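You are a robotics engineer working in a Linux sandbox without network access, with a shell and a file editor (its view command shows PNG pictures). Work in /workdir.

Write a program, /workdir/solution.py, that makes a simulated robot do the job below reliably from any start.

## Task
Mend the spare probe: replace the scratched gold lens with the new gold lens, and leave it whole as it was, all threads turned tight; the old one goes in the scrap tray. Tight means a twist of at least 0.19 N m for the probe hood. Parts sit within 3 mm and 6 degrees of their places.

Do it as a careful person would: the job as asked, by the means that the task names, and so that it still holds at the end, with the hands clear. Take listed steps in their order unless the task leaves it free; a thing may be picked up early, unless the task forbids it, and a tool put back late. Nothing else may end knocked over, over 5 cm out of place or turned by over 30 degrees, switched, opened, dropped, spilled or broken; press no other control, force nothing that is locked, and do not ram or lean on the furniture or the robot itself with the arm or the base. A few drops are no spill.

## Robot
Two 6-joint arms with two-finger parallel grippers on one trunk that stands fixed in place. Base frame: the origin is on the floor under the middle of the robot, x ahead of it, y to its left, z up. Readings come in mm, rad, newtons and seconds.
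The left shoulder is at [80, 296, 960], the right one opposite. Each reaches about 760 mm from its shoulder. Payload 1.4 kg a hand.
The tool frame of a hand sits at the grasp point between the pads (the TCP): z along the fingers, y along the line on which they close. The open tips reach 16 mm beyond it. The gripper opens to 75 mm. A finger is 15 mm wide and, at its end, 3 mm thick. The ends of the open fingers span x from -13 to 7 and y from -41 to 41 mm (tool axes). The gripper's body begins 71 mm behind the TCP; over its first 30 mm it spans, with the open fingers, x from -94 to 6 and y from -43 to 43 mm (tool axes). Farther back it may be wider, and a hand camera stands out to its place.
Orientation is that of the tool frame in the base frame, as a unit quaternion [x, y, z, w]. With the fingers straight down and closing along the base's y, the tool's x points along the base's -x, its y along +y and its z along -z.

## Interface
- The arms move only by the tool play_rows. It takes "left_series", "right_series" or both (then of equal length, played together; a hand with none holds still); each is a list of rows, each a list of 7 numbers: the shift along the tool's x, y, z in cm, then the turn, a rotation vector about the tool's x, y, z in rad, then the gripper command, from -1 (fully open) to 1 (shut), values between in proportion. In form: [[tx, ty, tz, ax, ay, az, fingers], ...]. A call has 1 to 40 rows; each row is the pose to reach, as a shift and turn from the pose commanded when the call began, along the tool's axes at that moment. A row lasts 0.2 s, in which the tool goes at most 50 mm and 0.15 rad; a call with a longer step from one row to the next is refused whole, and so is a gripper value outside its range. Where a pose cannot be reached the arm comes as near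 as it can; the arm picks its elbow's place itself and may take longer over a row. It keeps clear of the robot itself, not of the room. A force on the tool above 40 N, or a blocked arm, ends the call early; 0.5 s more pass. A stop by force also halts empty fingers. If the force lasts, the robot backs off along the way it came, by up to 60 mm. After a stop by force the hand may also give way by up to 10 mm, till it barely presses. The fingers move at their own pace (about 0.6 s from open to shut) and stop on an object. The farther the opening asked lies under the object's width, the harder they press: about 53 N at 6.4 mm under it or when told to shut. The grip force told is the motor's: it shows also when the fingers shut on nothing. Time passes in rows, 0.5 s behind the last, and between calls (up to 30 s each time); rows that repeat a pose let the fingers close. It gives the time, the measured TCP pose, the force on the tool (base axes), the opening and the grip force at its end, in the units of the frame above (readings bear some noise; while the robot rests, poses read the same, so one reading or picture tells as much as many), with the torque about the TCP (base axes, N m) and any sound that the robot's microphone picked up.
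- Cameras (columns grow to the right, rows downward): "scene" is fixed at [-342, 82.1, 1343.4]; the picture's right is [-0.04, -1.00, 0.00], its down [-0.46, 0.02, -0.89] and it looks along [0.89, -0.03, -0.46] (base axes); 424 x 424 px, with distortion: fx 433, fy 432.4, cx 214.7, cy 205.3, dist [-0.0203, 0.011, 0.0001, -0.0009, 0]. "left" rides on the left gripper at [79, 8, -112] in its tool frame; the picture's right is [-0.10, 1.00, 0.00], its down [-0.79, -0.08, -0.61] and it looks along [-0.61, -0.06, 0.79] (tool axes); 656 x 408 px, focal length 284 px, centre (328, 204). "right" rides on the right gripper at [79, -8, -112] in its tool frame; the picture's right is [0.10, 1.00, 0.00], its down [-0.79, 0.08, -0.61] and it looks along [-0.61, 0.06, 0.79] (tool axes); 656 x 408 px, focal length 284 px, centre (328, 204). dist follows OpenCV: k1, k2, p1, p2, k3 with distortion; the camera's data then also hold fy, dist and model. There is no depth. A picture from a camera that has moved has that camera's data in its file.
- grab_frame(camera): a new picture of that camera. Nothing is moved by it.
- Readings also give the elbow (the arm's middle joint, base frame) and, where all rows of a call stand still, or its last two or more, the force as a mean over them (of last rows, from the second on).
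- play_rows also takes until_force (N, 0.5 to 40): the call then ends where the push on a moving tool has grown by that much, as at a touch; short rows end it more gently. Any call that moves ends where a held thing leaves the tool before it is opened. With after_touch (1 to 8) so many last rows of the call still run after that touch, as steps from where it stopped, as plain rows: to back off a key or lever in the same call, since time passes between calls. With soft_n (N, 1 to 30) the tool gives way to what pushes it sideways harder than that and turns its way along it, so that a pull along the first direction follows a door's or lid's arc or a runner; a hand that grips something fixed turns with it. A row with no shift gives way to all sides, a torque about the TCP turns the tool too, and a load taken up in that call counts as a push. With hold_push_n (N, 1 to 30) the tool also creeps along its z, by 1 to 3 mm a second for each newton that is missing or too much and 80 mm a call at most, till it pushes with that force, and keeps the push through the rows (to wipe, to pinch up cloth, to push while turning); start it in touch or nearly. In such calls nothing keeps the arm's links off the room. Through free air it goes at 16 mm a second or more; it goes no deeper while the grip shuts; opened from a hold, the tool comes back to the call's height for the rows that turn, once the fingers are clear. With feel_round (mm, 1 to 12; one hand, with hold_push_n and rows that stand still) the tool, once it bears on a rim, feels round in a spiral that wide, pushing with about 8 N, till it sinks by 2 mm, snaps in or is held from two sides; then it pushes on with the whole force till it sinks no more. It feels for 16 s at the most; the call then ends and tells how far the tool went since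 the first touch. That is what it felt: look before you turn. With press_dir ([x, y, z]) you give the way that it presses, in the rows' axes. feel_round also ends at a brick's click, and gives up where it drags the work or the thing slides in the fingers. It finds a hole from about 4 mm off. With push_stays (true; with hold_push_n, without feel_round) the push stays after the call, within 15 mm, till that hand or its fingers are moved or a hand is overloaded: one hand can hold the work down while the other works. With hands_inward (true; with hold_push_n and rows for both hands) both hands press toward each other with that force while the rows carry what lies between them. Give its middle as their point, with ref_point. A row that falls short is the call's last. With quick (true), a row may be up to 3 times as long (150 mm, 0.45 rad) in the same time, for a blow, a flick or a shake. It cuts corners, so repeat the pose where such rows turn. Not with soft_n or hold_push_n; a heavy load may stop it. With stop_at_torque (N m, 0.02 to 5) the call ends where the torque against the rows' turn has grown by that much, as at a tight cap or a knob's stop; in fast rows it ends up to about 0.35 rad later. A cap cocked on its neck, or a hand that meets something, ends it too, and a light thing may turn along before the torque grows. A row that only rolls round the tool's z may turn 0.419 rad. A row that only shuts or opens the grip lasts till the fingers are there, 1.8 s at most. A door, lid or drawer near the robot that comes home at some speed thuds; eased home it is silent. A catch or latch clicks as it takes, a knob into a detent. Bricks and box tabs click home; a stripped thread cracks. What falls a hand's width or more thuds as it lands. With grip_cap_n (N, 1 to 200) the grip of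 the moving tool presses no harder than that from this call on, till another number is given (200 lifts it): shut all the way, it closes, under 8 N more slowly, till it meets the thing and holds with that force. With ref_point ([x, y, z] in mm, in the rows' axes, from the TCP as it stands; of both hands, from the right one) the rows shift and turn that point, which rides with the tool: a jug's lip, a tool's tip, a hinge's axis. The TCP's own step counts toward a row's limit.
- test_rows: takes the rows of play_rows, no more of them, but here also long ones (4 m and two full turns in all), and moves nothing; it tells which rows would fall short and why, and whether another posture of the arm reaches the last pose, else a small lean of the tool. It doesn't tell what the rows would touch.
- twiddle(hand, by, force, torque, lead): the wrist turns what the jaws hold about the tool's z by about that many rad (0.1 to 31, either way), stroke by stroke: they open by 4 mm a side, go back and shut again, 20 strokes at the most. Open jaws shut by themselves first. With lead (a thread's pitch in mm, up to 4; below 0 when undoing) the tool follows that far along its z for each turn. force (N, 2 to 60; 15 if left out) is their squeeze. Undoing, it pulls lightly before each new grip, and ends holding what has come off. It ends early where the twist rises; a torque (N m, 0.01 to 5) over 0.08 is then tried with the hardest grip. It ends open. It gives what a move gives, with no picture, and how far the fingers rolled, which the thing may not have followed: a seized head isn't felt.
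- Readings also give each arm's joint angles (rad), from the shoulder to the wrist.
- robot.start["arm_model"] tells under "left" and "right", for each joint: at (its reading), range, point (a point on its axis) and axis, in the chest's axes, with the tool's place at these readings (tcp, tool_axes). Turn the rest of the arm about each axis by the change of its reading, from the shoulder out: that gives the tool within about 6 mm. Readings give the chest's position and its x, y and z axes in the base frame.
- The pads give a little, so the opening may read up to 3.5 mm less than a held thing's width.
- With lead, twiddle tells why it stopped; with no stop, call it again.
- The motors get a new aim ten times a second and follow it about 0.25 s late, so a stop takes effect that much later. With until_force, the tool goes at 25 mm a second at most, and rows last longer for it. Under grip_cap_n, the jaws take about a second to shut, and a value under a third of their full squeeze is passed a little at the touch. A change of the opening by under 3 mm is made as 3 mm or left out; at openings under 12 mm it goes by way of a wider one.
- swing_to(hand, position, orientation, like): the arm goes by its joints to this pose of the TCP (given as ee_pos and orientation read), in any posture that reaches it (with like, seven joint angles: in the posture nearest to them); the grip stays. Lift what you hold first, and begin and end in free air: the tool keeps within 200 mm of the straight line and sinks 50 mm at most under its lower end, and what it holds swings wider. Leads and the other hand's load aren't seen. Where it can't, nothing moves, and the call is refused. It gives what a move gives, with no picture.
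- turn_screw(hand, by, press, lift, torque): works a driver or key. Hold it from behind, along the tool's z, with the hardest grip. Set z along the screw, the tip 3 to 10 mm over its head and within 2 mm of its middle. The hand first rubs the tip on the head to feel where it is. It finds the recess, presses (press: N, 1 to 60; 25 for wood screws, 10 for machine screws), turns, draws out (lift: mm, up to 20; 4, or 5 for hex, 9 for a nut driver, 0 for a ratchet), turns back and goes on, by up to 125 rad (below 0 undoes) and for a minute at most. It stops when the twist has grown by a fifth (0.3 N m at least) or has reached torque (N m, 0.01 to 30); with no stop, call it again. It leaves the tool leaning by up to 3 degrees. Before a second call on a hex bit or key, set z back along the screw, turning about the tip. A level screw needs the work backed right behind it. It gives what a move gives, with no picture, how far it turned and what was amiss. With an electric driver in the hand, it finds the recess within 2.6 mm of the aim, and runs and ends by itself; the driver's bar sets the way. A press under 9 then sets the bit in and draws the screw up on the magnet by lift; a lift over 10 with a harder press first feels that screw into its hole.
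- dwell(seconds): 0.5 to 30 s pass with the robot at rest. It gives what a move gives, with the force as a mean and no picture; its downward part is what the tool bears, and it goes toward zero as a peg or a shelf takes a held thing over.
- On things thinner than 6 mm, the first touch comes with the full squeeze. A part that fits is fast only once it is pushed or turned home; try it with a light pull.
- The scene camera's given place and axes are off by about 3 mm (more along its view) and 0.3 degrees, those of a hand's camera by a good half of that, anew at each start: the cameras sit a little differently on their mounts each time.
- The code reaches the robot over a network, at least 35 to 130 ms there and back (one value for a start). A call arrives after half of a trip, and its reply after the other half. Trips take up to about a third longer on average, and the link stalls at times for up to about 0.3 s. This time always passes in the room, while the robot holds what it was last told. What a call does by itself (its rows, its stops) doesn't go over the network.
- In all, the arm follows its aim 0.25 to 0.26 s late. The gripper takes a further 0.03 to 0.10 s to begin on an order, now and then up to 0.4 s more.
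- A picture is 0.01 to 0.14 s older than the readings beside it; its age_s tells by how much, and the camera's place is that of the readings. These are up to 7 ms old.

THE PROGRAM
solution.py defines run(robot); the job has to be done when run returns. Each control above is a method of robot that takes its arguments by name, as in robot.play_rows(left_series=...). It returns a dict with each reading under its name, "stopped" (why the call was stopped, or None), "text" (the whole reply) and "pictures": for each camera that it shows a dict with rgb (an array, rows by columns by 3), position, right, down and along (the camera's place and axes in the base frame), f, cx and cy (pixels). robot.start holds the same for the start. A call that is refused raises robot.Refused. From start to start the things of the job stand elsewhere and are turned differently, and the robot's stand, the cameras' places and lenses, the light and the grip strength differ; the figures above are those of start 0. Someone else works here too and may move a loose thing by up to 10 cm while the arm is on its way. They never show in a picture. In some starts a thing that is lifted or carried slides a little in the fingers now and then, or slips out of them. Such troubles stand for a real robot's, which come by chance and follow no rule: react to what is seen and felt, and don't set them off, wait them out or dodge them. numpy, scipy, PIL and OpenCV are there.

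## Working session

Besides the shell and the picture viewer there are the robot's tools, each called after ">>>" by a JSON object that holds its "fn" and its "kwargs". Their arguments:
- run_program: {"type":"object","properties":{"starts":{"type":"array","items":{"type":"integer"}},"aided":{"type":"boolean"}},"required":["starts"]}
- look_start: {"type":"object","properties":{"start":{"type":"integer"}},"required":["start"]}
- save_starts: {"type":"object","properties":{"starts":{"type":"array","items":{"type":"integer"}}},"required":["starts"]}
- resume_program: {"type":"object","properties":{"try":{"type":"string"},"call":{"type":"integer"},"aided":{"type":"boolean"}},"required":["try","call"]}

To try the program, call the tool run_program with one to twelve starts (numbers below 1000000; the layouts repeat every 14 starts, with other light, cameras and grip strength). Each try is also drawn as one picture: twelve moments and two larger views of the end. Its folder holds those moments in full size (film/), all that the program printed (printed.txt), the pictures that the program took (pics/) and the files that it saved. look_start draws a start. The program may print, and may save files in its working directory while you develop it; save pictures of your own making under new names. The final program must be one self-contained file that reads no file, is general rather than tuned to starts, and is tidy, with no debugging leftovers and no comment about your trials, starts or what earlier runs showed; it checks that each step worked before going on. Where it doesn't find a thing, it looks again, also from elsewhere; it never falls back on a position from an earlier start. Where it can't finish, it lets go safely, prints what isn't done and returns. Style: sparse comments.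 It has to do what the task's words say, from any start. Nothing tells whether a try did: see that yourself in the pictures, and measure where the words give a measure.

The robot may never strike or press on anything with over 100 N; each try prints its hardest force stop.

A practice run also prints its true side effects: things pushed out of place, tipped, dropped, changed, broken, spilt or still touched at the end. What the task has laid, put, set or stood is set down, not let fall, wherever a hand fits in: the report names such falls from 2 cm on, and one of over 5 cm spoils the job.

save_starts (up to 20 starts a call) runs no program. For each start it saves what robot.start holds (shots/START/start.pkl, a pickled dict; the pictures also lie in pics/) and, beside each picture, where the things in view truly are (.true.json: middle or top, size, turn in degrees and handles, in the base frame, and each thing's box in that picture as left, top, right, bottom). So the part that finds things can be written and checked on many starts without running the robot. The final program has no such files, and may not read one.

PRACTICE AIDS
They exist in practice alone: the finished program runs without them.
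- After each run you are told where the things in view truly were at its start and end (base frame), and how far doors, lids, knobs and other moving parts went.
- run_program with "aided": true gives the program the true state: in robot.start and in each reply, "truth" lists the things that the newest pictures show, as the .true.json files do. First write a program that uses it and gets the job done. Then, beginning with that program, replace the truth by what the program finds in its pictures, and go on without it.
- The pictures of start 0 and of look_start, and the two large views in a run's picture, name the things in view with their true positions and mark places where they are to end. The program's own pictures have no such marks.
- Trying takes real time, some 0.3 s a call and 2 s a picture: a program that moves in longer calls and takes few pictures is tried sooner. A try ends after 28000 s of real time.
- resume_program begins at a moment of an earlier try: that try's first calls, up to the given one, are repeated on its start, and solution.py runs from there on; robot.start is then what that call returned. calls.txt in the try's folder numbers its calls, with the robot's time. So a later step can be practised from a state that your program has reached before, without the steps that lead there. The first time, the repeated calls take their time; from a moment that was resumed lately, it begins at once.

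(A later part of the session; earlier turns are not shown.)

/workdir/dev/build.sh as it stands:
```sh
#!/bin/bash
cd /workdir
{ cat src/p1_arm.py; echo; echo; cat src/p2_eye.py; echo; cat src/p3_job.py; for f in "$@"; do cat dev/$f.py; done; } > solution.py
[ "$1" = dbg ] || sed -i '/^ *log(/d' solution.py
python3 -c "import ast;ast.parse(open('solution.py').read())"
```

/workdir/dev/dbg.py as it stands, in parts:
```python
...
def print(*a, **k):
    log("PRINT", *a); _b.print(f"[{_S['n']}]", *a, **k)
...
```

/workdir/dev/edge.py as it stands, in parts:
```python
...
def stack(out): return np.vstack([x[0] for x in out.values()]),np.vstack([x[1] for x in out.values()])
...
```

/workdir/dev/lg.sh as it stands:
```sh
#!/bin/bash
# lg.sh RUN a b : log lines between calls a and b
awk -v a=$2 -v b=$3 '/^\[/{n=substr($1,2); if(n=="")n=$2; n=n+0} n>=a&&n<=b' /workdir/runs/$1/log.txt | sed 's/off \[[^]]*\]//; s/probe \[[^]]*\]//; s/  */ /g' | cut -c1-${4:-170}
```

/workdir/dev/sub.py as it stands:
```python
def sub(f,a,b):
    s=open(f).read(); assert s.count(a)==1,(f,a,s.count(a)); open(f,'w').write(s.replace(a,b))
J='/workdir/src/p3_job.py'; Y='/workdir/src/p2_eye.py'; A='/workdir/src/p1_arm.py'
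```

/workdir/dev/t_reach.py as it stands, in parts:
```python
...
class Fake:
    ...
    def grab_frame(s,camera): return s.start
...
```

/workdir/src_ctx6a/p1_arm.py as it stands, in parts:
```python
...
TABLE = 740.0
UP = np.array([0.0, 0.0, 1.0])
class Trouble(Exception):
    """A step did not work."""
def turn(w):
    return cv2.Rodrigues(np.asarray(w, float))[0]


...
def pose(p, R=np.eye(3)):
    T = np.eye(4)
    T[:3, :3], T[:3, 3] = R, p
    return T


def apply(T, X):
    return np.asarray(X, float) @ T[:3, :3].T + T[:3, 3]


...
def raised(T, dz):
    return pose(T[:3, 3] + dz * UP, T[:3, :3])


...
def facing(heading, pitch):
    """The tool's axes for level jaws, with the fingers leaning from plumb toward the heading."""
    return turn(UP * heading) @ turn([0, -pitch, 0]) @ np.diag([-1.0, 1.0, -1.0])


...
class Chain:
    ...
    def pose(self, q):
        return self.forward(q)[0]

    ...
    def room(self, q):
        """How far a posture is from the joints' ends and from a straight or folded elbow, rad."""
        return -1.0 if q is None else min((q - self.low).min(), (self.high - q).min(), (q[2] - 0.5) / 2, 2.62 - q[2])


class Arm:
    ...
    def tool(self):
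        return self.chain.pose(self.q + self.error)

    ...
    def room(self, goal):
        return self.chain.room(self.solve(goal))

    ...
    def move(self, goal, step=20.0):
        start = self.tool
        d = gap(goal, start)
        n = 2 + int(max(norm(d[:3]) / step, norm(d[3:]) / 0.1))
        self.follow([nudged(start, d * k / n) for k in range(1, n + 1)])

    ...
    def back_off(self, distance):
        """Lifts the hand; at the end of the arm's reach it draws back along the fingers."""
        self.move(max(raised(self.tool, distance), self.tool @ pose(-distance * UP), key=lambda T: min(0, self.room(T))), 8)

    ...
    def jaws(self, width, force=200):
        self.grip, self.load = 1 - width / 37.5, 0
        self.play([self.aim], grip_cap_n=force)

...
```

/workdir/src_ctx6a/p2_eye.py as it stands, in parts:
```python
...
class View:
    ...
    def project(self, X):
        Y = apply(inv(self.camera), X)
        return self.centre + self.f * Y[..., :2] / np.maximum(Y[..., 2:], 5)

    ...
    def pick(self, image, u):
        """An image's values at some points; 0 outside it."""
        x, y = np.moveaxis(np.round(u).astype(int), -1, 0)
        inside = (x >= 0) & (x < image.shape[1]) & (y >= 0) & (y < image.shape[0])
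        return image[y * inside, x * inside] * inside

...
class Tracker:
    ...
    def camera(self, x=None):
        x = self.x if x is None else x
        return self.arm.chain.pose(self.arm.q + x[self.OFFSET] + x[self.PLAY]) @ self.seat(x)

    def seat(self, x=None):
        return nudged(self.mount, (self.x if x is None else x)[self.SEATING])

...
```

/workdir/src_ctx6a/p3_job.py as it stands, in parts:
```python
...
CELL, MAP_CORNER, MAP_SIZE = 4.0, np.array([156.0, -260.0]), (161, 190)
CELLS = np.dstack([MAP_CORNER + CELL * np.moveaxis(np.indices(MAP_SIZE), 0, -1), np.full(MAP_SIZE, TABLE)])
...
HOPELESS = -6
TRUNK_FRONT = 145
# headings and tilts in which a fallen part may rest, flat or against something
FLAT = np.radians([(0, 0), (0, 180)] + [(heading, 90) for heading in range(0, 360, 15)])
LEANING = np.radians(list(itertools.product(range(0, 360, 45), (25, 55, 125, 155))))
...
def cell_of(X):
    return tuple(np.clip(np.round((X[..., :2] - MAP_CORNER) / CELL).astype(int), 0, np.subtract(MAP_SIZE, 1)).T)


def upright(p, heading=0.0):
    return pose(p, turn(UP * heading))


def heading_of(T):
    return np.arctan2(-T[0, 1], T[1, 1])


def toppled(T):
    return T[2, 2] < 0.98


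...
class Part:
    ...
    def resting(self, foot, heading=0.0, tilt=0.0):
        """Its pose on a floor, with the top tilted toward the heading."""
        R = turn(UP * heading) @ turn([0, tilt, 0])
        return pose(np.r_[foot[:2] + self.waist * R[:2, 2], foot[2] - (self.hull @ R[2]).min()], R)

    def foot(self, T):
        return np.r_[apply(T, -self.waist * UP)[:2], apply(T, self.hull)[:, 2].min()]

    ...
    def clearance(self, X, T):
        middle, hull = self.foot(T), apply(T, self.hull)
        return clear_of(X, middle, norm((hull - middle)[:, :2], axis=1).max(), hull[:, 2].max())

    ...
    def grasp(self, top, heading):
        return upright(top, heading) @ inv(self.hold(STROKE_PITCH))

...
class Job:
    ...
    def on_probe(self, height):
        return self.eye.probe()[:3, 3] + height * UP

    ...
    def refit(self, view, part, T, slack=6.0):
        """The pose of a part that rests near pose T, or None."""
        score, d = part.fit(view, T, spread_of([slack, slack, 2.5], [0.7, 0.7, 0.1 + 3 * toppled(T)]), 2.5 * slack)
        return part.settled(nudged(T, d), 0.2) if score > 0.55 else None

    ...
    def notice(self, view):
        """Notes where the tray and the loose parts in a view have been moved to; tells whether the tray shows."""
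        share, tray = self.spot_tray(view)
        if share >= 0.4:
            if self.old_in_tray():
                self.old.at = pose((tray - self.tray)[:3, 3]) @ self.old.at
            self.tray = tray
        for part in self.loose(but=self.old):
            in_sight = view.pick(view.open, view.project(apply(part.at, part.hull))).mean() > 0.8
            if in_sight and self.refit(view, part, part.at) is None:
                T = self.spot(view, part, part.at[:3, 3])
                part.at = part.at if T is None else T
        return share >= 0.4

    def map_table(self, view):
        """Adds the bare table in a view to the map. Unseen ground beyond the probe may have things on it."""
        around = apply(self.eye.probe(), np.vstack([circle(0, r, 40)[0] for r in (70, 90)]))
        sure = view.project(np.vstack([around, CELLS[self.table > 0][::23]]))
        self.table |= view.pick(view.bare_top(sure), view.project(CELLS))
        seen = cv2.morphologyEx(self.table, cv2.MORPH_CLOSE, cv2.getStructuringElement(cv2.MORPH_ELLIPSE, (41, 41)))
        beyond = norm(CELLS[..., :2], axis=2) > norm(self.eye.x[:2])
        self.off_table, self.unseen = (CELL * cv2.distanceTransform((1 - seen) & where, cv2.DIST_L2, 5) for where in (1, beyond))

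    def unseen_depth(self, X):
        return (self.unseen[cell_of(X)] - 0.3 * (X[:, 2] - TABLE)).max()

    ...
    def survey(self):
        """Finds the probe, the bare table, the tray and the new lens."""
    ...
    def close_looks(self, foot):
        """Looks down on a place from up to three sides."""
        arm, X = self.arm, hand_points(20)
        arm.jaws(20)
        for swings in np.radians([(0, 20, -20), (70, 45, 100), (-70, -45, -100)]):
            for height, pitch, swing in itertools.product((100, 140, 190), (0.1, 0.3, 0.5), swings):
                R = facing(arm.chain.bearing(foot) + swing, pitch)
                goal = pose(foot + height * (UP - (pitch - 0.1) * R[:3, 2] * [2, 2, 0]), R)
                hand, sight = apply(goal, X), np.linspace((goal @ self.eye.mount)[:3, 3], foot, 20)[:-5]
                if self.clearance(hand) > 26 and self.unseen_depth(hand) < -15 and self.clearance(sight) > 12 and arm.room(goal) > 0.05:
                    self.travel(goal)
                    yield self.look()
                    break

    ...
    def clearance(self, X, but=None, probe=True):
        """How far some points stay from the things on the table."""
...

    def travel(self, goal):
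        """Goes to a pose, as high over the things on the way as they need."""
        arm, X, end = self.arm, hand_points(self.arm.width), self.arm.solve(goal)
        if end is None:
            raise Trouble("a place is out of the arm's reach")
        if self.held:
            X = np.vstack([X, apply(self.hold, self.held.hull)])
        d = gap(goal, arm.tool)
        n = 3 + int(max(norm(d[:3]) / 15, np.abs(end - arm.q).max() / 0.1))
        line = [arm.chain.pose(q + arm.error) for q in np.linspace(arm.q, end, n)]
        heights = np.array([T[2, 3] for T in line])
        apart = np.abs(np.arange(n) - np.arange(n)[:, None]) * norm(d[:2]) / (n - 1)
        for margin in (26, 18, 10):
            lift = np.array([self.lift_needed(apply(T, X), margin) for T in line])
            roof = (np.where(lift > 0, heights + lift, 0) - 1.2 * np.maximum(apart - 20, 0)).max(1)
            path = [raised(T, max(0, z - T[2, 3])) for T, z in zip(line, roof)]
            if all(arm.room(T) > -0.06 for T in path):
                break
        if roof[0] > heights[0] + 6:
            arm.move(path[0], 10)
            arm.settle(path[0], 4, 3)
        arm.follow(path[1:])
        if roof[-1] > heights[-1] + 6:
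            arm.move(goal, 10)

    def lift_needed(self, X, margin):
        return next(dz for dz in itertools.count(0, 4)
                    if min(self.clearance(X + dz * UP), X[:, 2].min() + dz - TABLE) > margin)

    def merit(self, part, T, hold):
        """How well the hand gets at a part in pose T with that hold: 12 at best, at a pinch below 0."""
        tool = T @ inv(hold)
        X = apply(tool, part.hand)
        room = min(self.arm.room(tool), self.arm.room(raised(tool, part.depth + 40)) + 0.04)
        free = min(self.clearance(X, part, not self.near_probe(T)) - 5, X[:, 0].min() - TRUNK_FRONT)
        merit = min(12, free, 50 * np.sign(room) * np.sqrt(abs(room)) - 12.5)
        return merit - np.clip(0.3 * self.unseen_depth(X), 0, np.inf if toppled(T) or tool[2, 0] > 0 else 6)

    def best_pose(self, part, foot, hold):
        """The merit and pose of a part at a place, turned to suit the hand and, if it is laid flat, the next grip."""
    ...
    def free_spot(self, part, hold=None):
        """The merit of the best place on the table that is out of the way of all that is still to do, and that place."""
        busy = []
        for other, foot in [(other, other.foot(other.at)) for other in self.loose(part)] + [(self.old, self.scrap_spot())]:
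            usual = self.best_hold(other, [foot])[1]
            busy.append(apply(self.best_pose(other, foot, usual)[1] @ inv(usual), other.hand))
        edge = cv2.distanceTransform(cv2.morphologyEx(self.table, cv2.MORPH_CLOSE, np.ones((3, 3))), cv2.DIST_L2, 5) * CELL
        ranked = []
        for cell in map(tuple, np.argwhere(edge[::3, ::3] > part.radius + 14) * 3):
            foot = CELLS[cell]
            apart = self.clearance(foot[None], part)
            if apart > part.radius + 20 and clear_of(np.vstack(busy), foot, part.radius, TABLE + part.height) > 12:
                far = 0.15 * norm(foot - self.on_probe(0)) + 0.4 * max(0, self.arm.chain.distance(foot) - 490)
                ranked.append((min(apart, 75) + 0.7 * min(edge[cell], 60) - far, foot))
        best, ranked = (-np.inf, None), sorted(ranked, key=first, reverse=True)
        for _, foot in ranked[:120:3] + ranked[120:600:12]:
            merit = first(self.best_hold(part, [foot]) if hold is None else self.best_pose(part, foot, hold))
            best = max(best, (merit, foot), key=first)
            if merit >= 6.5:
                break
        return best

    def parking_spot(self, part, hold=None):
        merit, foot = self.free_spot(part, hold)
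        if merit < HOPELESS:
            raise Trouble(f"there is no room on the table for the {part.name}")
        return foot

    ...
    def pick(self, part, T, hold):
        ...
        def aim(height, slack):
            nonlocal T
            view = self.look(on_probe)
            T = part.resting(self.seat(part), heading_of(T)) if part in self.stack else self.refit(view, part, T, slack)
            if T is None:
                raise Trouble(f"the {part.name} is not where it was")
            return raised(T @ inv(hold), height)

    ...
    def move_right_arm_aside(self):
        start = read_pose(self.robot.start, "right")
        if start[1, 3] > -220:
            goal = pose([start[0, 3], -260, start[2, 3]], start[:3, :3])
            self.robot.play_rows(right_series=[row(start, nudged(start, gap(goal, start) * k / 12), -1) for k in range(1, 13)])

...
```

View /workdir/view/m.png

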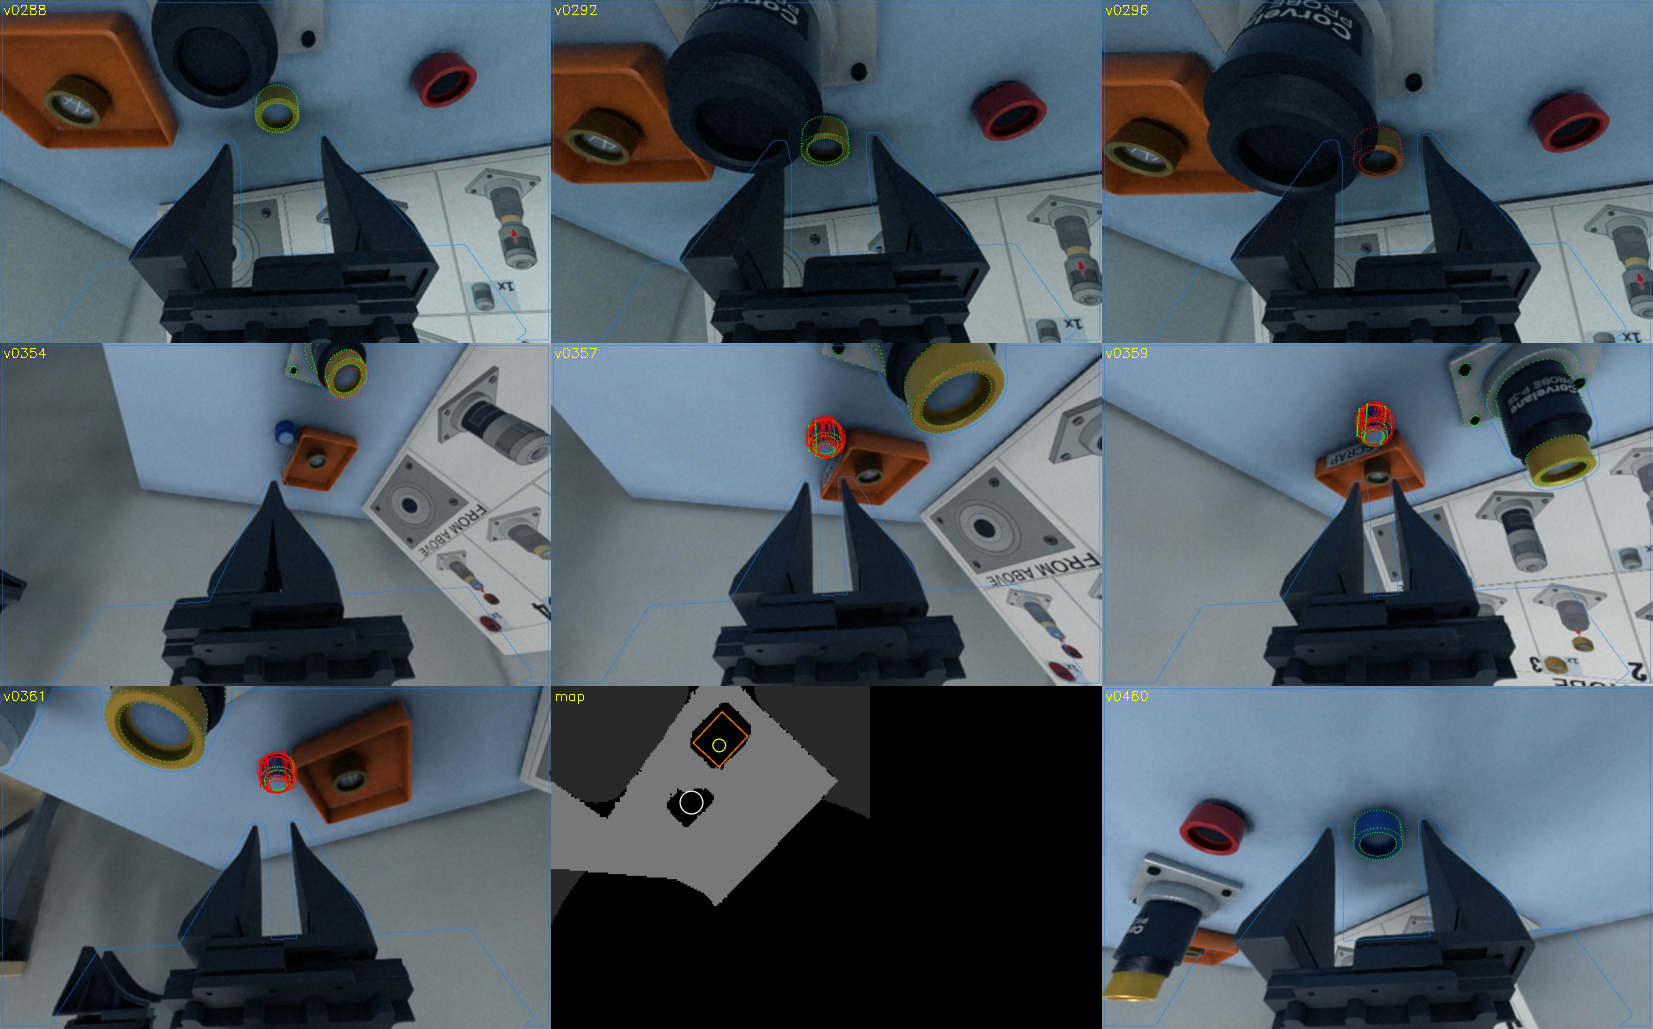

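```bash
cd /workdir; cat > dev/sweep.py <<'EOF'


def _work(self):
    self.move_right_arm_aside(); self.survey()
    self.arm.jaws(30)
    off = np.r_[self.eye.x[:2] - [522, 165.5], 0]
    for p, h, pitch in (([591, 72, 833], 19, 39), ([432, 349, 800], 85, -40), ([432, 329, 822], 86, 39), ([432, 349, 800], 85, -40), ([428, 340, 819], 4, 15)):
        self.travel(pose(p + off, facing(np.radians(h), np.radians(pitch))))
        t = [t["centre"] for t in self.robot.grab_frame(camera="scene")["truth"] if t["name"] == "leaflet"]
        _b.print(p, t)
Job.work = _work
EOF
dev/build.sh dbg sweep
```

```text
(no output)
```

>>> {"fn": "run_program", "kwargs": {"starts": [225], "aided": true}}

```text
start 225: the program ran to its end; ended at 56 s after 31 calls; force stops 0; side effects: none; picture: runs/034_start225/film.png
truly, at the start (base frame, mm): gold lens middle [518.0, -39.0, 750.0], turned 105.0 degrees; probe hood middle [513.0, 159.0, 837.0], turned -45.0 degrees; scrap tray top [654.0, 88.0, 743.0], turned -45.0 degrees; optical flat case middle [272.0, 385.0, 749.0], turned -47.0 degrees; leaflet middle [710.0, 318.0, 873.0], turned -35.0 degrees; scrap tray middle [654.0, 88.0, 752.0], turned -45.0 degrees
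truly, at the end (base frame, mm): gold lens middle [518.0, -39.0, 750.0], turned 105.0 degrees; red stop ring middle [513.0, 159.0, 849.0], turned -45.0 degrees; probe hood middle [513.0, 159.0, 837.0], turned -45.0 degrees; scrap tray top [654.0, 88.0, 743.0], turned -45.0 degrees; leaflet middle [711.0, 323.0, 873.0], turned -36.0 degrees; scrap tray middle [654.0, 88.0, 752.0], turned -45.0 degrees
[591, 72, 833] [[710.0, 318.0, 873.0]]
[27] Stopped: stopped in row 21 (left hand): the arm was blocked; the commanded pose is now the measured one. Not done: the scratched lens is not in the tray; the new lens is not on the probe; the hood is not checked as tight.
```

```bash
cd /workdir; dev/lg.sh 034_start225 24 28 330 | grep STOP; cat > /tmp/p.py <<'EOF'
exec(open('/workdir/dev/sub.py').read())
sub(J,"""        for margin in (26, 18, 10):
            lift = np.array([self.lift_needed(apply(T, X), margin) for T in line])
""","""        leaning_out = max(goal[2, 0], arm.tool[2, 0]) > 0
        for margin, wary in ((26, leaning_out), (18, leaning_out), (18, False), (10, False)):
            lift = np.array([self.lift_needed(apply(T, X), margin, wary) for T in line])
""")
sub(J,"""    def lift_needed(self, X, margin):
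        return next(dz for dz in itertools.count(0, 4)
                    if min(self.clearance(X + dz * UP), X[:, 2].min() + dz - TABLE) > margin)
""","""    def lift_needed(self, X, margin, wary):
        \"\"\"How far some points have to rise to clear the known things and, if wary, the unseen ground.\"\"\"
        least = max(0, margin + TABLE - X[:, 2].min(), wary * self.unseen_depth(X) / UNSEEN_SLOPE)
        return next(dz for dz in itertools.count(least, 4) if self.clearance(X + dz * UP) > margin)
""")
sub(J,"(self.unseen[cell_of(X)] - 0.3 * (X[:, 2] - TABLE))","(self.unseen[cell_of(X)] - UNSEEN_SLOPE * (X[:, 2] - TABLE))")
sub(J,"TRUNK_FRONT = 145\n","TRUNK_FRONT = 145\nUNSEEN_SLOPE = 0.3  # how far a thing on unseen ground is taken to lean back, per height\n")
sub(J,"""            T = part.resting(self.seat(part), heading_of(T)) if part in self.stack else self.refit(view, part, T, slack)
            if T is None:
                raise Trouble(f"the {part.name} is not where it was")
""","""            seen = part.resting(self.seat(part), heading_of(T)) if part in self.stack else self.refit(view, part, T, slack)
            if seen is not None:
                T = seen
            elif on_probe or self.in_sight(view.camera, part.foot(T), part):
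                raise Trouble(f"the {part.name} is not where it was")
""")
sub(J,"""                hand, sight = apply(goal, X), np.linspace((goal @ self.eye.mount)[:3, 3], foot, 20)[:-5]
                if self.clearance(hand) > 26 and self.unseen_depth(hand) < -15 and self.clearance(sight) > 12 and arm.room(goal) > 0.05:
""","""                hand = apply(goal, X)
                free = self.clearance(hand) > 26 and self.unseen_depth(hand) < -15
                if free and self.in_sight(goal @ self.eye.mount, foot) and arm.room(goal) > 0.05:
""")
sub(J,"""    def travel(self, goal):
""","""    def in_sight(self, camera, foot, part=None):
        return self.clearance(np.linspace(camera[:3, 3], foot, 20)[:-5], part) > 12

    def travel(self, goal):
""")
sub(J,"""            in_sight = view.pick(view.open, view.project(apply(part.at, part.hull))).mean() > 0.8
            if in_sight and self""","""            in_view = view.pick(view.open, view.project(apply(part.at, part.hull))).mean() > 0.8
            if in_view and self""")
EOF
python3 /tmp/p.py; dev/build.sh dbg sweep
```

```text
[ 26 46.2] STOP play_rows stopped in row 21 (left hand): the arm was blocked; the commanded pose is now the measured one | t: 46.2 left_ee_pos: [463.9, 292.9, 812.1] left_orientation: [-0.482, 0.856, -0.121, -0.145] left_ft_force: [-3.2, -1.1, -0.8] left_ft_torque: [-0.01, -0.05, -0.02] left_gripper_width: 29.9 left_grasp_force:
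```

>>> {"fn": "run_program", "kwargs": {"starts": [225], "aided": true}}

```text
start 225: the program ran to its end; ended at 65 s after 35 calls; force stops 0; side effects: none; picture: runs/035_start225/film.png
truly, at the start (base frame, mm): gold lens middle [518.0, -39.0, 750.0], turned 105.0 degrees; probe hood middle [513.0, 159.0, 837.0], turned -45.0 degrees; scrap tray top [654.0, 88.0, 743.0], turned -45.0 degrees; optical flat case middle [272.0, 385.0, 749.0], turned -47.0 degrees; leaflet middle [710.0, 318.0, 873.0], turned -35.0 degrees; scrap tray middle [654.0, 88.0, 752.0], turned -45.0 degrees
truly, at the end (base frame, mm): gold lens middle [518.0, -39.0, 750.0], turned 105.0 degrees; red stop ring middle [513.0, 159.0, 849.0], turned -45.0 degrees; probe hood middle [513.0, 159.0, 837.0], turned -45.0 degrees; scrap tray top [654.0, 88.0, 743.0], turned -45.0 degrees; leaflet middle [719.0, 323.0, 873.0], turned -38.0 degrees; scrap tray middle [654.0, 88.0, 752.0], turned -45.0 degrees
[591, 72, 833] [[710.0, 318.0, 873.0]]
[432, 349, 800] [[715.0, 324.0, 873.0]]
[432, 329, 822] [[716.0, 322.0, 873.0]]
[432, 349, 800] [[719.0, 323.0, 873.0]]
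[428, 340, 819] [[719.0, 323.0, 873.0]]
```

```bash
cd /workdir; cat > /tmp/p.py <<'EOF'
exec(open('/workdir/dev/sub.py').read())
sub(J,"""        beyond = norm(CELLS[..., :2], axis=2) > norm(self.eye.x[:2])
        self.off_table, self.unseen = (CELL * cv2.distanceTransform((1 - seen) & where, cv2.DIST_L2, 5) for where in (1, beyond))
""","""        unseen = (1 - seen) & (norm(CELLS[..., :2], axis=2) > norm(self.eye.x[:2]))
        self.off_table, self.unseen = depth_in(1 - seen), depth_in(unseen) - depth_in(1 - unseen)
""")
sub(J,"""def upright(p, heading=0.0):
    return pose(p, turn(UP * heading))
""","""def depth_in(cells):
    return CELL * cv2.distanceTransform(cells, cv2.DIST_L2, 5)
""")
sub(J,"return upright(top, heading) @ inv(","return pose(top, turn(UP * heading)) @ inv(")
sub(J,"""def toppled(T):
""","""def pitched_back(tool):
    return tool[2, 0] > 0


def toppled(T):
""")
sub(J,"edge = cv2.distanceTransform(cv2.morphologyEx(self.table, cv2.MORPH_CLOSE, np.ones((3, 3))), cv2.DIST_L2, 5) * CELL","edge = depth_in(cv2.morphologyEx(self.table, cv2.MORPH_CLOSE, np.ones((3, 3))))")
sub(J,"""        leaning_out = max(goal[2, 0], arm.tool[2, 0]) > 0
        for margin, wary in ((26, leaning_out), (18, leaning_out), (18, False), (10, False)):""","""        back = pitched_back(goal) or pitched_back(arm.tool)
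        for margin, wary in ((26, back), (18, back), (18, False), (10, False)):""")
sub(J,"wary * self.unseen_depth(X) / UNSEEN_SLOPE","wary * (self.unseen_depth(X) + BERTH / 2) / UNSEEN_SLOPE")
sub(J,"""        return merit - np.clip(0.3 * self.unseen_depth(X), 0, np.inf if toppled(T) or tool[2, 0] > 0 else 6)""",
"""        back = pitched_back(tool)
        return merit - np.clip(0.3 * (self.unseen_depth(X) + BERTH * back), 0, np.inf if toppled(T) or back else 6)""")
sub(J,"TRUNK_FRONT = 145\n","TRUNK_FRONT = 145\nBERTH = 45  # what a hand that is pitched back keeps from unseen ground\n")
EOF
python3 /tmp/p.py; cat > dev/sweep.py <<'EOF'


def _work(self):
    self.move_right_arm_aside(); self.survey()
    self.arm.jaws(30)
    part = self.stack[1]
    self.hood.at = self.hood.resting(self.parking_spot(self.hood)); self.stack[2].at = self.stack[2].resting(self.parking_spot(self.stack[2]))
    for p, lean in ((part, -138), (part, -48), (part, 52), (self.hood, -48)):
        hold = p.hold(np.radians(lean))
        merit, foot = self.free_spot(p, hold)
        T = self.best_pose(p, foot, hold)[1]
        self.travel(pose(self.on_probe(110) + [40, -110, 0], facing(-0.4, 0.5)))
        self.travel(raised(T @ inv(hold), 30)); self.arm.move(raised(T @ inv(hold), 10))
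        self.arm.back_off(30)
        t = [t["centre"] for t in self.robot.grab_frame(camera="scene")["truth"] if t["name"] == "leaflet"]
        _b.print(lean, round(merit), foot[:2], round(np.degrees(heading_of(T))), t)
Job.work = _work
EOF
dev/build.sh dbg sweep
```

```text
(no output)
```

>>> {"fn": "run_program", "kwargs": {"starts": [225,227,230,223], "aided": true}}

```text
start 225: the program ran to its end; ended at 126 s after 51 calls; force stops 0; side effects: none; picture: runs/036_start225/film.png
truly, at the start (base frame, mm): gold lens middle [518.0, -39.0, 750.0], turned 105.0 degrees; probe hood middle [513.0, 159.0, 837.0], turned -45.0 degrees; scrap tray top [654.0, 88.0, 743.0], turned -45.0 degrees; optical flat case middle [272.0, 385.0, 749.0], turned -47.0 degrees; leaflet middle [710.0, 318.0, 873.0], turned -35.0 degrees; scrap tray middle [654.0, 88.0, 752.0], turned -45.0 degrees
truly, at the end (base frame, mm): gold lens middle [518.0, -39.0, 750.0], turned 105.0 degrees; red stop ring middle [513.0, 159.0, 849.0], turned -45.0 degrees; probe hood middle [513.0, 159.0, 837.0], turned -45.0 degrees; scrap tray top [654.0, 88.0, 743.0], turned -45.0 degrees; leaflet middle [710.0, 318.0, 873.0], turned -35.0 degrees; scrap tray middle [654.0, 88.0, 752.0], turned -45.0 degrees
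-138 7 [432. 340.] 86 [[710.0, 318.0, 873.0]]
-48 7 [432. 340.] 86 [[710.0, 318.0, 873.0]]
52 9 [468.  28.] 11 [[710.0, 318.0, 873.0]]
-48 7 [408. 112.] -108 [[710.0, 318.0, 873.0]]

start 227: the program ran to its end; ended at 124 s after 50 calls; force stops 0; side effects: none; picture: runs/036_start227/film.png
truly, at the start (base frame, mm): gold lens middle [543.0, -96.0, 750.0], turned 157.0 degrees; red stop ring middle [442.0, 159.0, 849.0], turned -45.0 degrees; probe hood middle [442.0, 159.0, 837.0], turned -45.0 degrees; scrap tray top [482.0, 16.0, 743.0], turned 92.0 degrees; leaflet middle [528.0, 306.0, 873.0], turned -47.0 degrees; optical flat case middle [202.0, 385.0, 749.0], turned -47.0 degrees; scrap tray middle [482.0, 16.0, 752.0], turned 92.0 degrees
truly, at the end (base frame, mm): gold lens middle [543.0, -96.0, 750.0], turned 157.0 degrees; red stop ring middle [442.0, 159.0, 849.0], turned -45.0 degrees; probe hood middle [442.0, 159.0, 837.0], turned -45.0 degrees; scrap tray top [482.0, 16.0, 743.0], turned 92.0 degrees; leaflet middle [528.0, 306.0, 873.0], turned -47.0 degrees; optical flat case middle [202.0, 385.0, 749.0], turned -47.0 degrees; scrap tray middle [482.0, 16.0, 752.0], turned 92.0 degrees
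-138 0 [372. -20.] -126 [[528.0, 306.0, 873.0]]
-48 7 [384.   4.] -122 [[528.0, 306.0, 873.0]]
52 10 [384.   4.] -12 [[528.0, 306.0, 873.0]]
-48 7 [372.  88.] -114 [[528.0, 306.0, 873.0]]

start 230: the program ran to its end; ended at 114 s after 49 calls; force stops 0; side effects: none; picture: runs/036_start230/film.png
truly, at the start (base frame, mm): gold lens middle [563.0, 77.0, 750.0], turned -58.0 degrees; probe hood middle [513.0, 159.0, 837.0], turned -45.0 degrees; scrap tray top [514.0, -56.0, 743.0], turned -112.0 degrees; scrap tray middle [514.0, -56.0, 752.0], turned -112.0 degrees; optical flat case middle [272.0, 385.0, 749.0], turned -47.0 degrees; leaflet middle [620.0, 306.0, 873.0], turned -47.0 degrees
truly, at the end (base frame, mm): gold lens middle [563.0, 77.0, 750.0], turned -58.0 degrees; red stop ring middle [513.0, 159.0, 849.0], turned -45.0 degrees; probe hood middle [513.0, 159.0, 837.0], turned -45.0 degrees; scrap tray top [514.0, -56.0, 743.0], turned -112.0 degrees; scrap tray middle [514.0, -56.0, 752.0], turned -112.0 degrees; optical flat case middle [272.0, 385.0, 749.0], turned -47.0 degrees; leaflet middle [620.0, 306.0, 873.0], turned -47.0 degrees
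-138 7 [348. 160.] -106 [[620.0, 306.0, 873.0]]
-48 7 [348. 160.] -106 [[620.0, 306.0, 873.0]]
52 8 [360. 172.] 37 [[620.0, 306.0, 873.0]]
-48 7 [408. 124.] -107 [[620.0, 306.0, 873.0]]

start 223: the program ran to its end; ended at 122 s after 50 calls; force stops 0; side effects: none; picture: runs/036_start223/film.png
truly, at the start (base frame, mm): gold lens middle [468.0, 166.0, 750.0], turned -168.0 degrees; probe hood middle [513.0, 88.0, 837.0], turned -45.0 degrees; sphere case middle [202.0, 244.0, 752.0], turned -47.0 degrees; optical flat case middle [272.0, 315.0, 749.0], turned -47.0 degrees; leaflet middle [612.0, 332.0, 873.0], turned -57.0 degrees
truly, at the end (base frame, mm): gold lens middle [468.0, 166.0, 750.0], turned -168.0 degrees; red stop ring middle [513.0, 88.0, 849.0], turned -45.0 degrees; probe hood middle [513.0, 88.0, 837.0], turned -45.0 degrees; scrap tray top [634.0, -21.0, 743.0], turned -91.0 degrees; optical flat case middle [272.0, 315.0, 749.0], turned -47.0 degrees; leaflet middle [612.0, 332.0, 873.0], turned -57.0 degrees
truly, parts that move: brown mailer right lid wing turns from 90 (shut) to 0 (open) degrees: 0 at the start, 0 to 0 on the way, 0 at the end
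-138 7 [312.  52.] -125 [[612.0, 332.0, 873.0]]
-48 7 [312.  52.] -105 [[612.0, 332.0, 873.0]]
52 8 [396. 220.] 47 [[612.0, 332.0, 873.0]]
-48 7 [360.  28.] -122 [[612.0, 332.0, 873.0]]
```

```bash
cd /workdir; cat > /tmp/p.py <<'EOF'
exec(open('/workdir/dev/sub.py').read())
sub(J,"""        back = pitched_back(tool)
        return merit - np.clip(0.3 * (self.unseen_depth(X) + BERTH * back), 0, np.inf if toppled(T) or back else 6)""",
"""        depth = self.unseen_depth(X)
        if pitched_back(tool):  # the hand's body then leans far out, and low
            return merit - np.interp(depth, [-100, 0, 200], [0, 8, 68])
        return merit - np.clip(0.3 * depth, 0, np.inf if toppled(T) else 6)""")
sub(J,"BERTH = 45  # what a hand that is pitched back keeps from unseen ground\n","")
sub(J,"(self.unseen_depth(X) + BERTH / 2)","(self.unseen_depth(X) + margin)")
EOF
python3 /tmp/p.py; dev/build.sh dbg sweep
```

```text
(no output)
```

>>> {"fn": "run_program", "kwargs": {"starts": [225,226], "aided": true}}

```text
start 225: the program ran to its end; ended at 127 s after 49 calls; force stops 0; side effects: none; picture: runs/037_start225/film.png
truly, at the start (base frame, mm): gold lens middle [518.0, -39.0, 750.0], turned 105.0 degrees; probe hood middle [513.0, 159.0, 837.0], turned -45.0 degrees; scrap tray top [654.0, 88.0, 743.0], turned -45.0 degrees; optical flat case middle [272.0, 385.0, 749.0], turned -47.0 degrees; leaflet middle [710.0, 318.0, 873.0], turned -35.0 degrees; scrap tray middle [654.0, 88.0, 752.0], turned -45.0 degrees
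truly, at the end (base frame, mm): gold lens middle [518.0, -39.0, 750.0], turned 105.0 degrees; red stop ring middle [513.0, 159.0, 849.0], turned -45.0 degrees; probe hood middle [513.0, 159.0, 837.0], turned -45.0 degrees; scrap tray top [654.0, 88.0, 743.0], turned -45.0 degrees; leaflet middle [710.0, 318.0, 873.0], turned -35.0 degrees; scrap tray middle [654.0, 88.0, 752.0], turned -45.0 degrees
-138 8 [336. 124.] -93 [[710.0, 318.0, 873.0]]
-48 7 [396. 172.] 59 [[710.0, 318.0, 873.0]]
52 8 [480.  40.] 28 [[710.0, 318.0, 873.0]]
-48 7 [408. 112.] -108 [[710.0, 318.0, 873.0]]

start 226: the program ran to its end; ended at 129 s after 55 calls; force stops 0; side effects: none; picture: runs/037_start226/film.png
truly, at the start (base frame, mm): gold lens middle [598.0, 104.0, 750.0], turned -25.0 degrees; red stop ring middle [513.0, 230.0, 849.0], turned -45.0 degrees; probe hood middle [513.0, 230.0, 837.0], turned -45.0 degrees; scrap tray top [458.0, 127.0, 743.0], turned 12.0 degrees; sphere case middle [202.0, 385.0, 752.0], turned -47.0 degrees; optical flat case middle [272.0, 456.0, 749.0], turned -47.0 degrees; scrap tray middle [458.0, 127.0, 752.0], turned 12.0 degrees; leaflet middle [629.0, 441.0, 873.0], turned -45.0 degrees; brown mailer right lid wing middle [221.0, 662.0, 741.0], turned to 0.0 degrees (shut 90.0, open 0.0)
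truly, at the end (base frame, mm): gold lens middle [598.0, 104.0, 750.0], turned -25.0 degrees; red stop ring middle [513.0, 230.0, 849.0], turned -45.0 degrees; probe hood middle [513.0, 230.0, 837.0], turned -45.0 degrees; scrap tray top [458.0, 127.0, 743.0], turned 12.0 degrees; scrap tray middle [458.0, 127.0, 752.0], turned 12.0 degrees; leaflet middle [629.0, 441.0, 873.0], turned -45.0 degrees
truly, parts that move: brown mailer right lid wing turns from 90 (shut) to 0 (open) degrees: 0 at the start, 0 to 0 on the way, 0 at the end
-138 7 [324. 328.] -74 [[629.0, 441.0, 873.0]]
-48 7 [324. 304.] -79 [[629.0, 441.0, 873.0]]
52 7 [396. 412.] -62 [[629.0, 441.0, 873.0]]
-48 7 [372. 316.] -77 [[629.0, 441.0, 873.0]]
```

```bash
cd /workdir; dev/build.sh dbg drop
```

```text
(no output)
```

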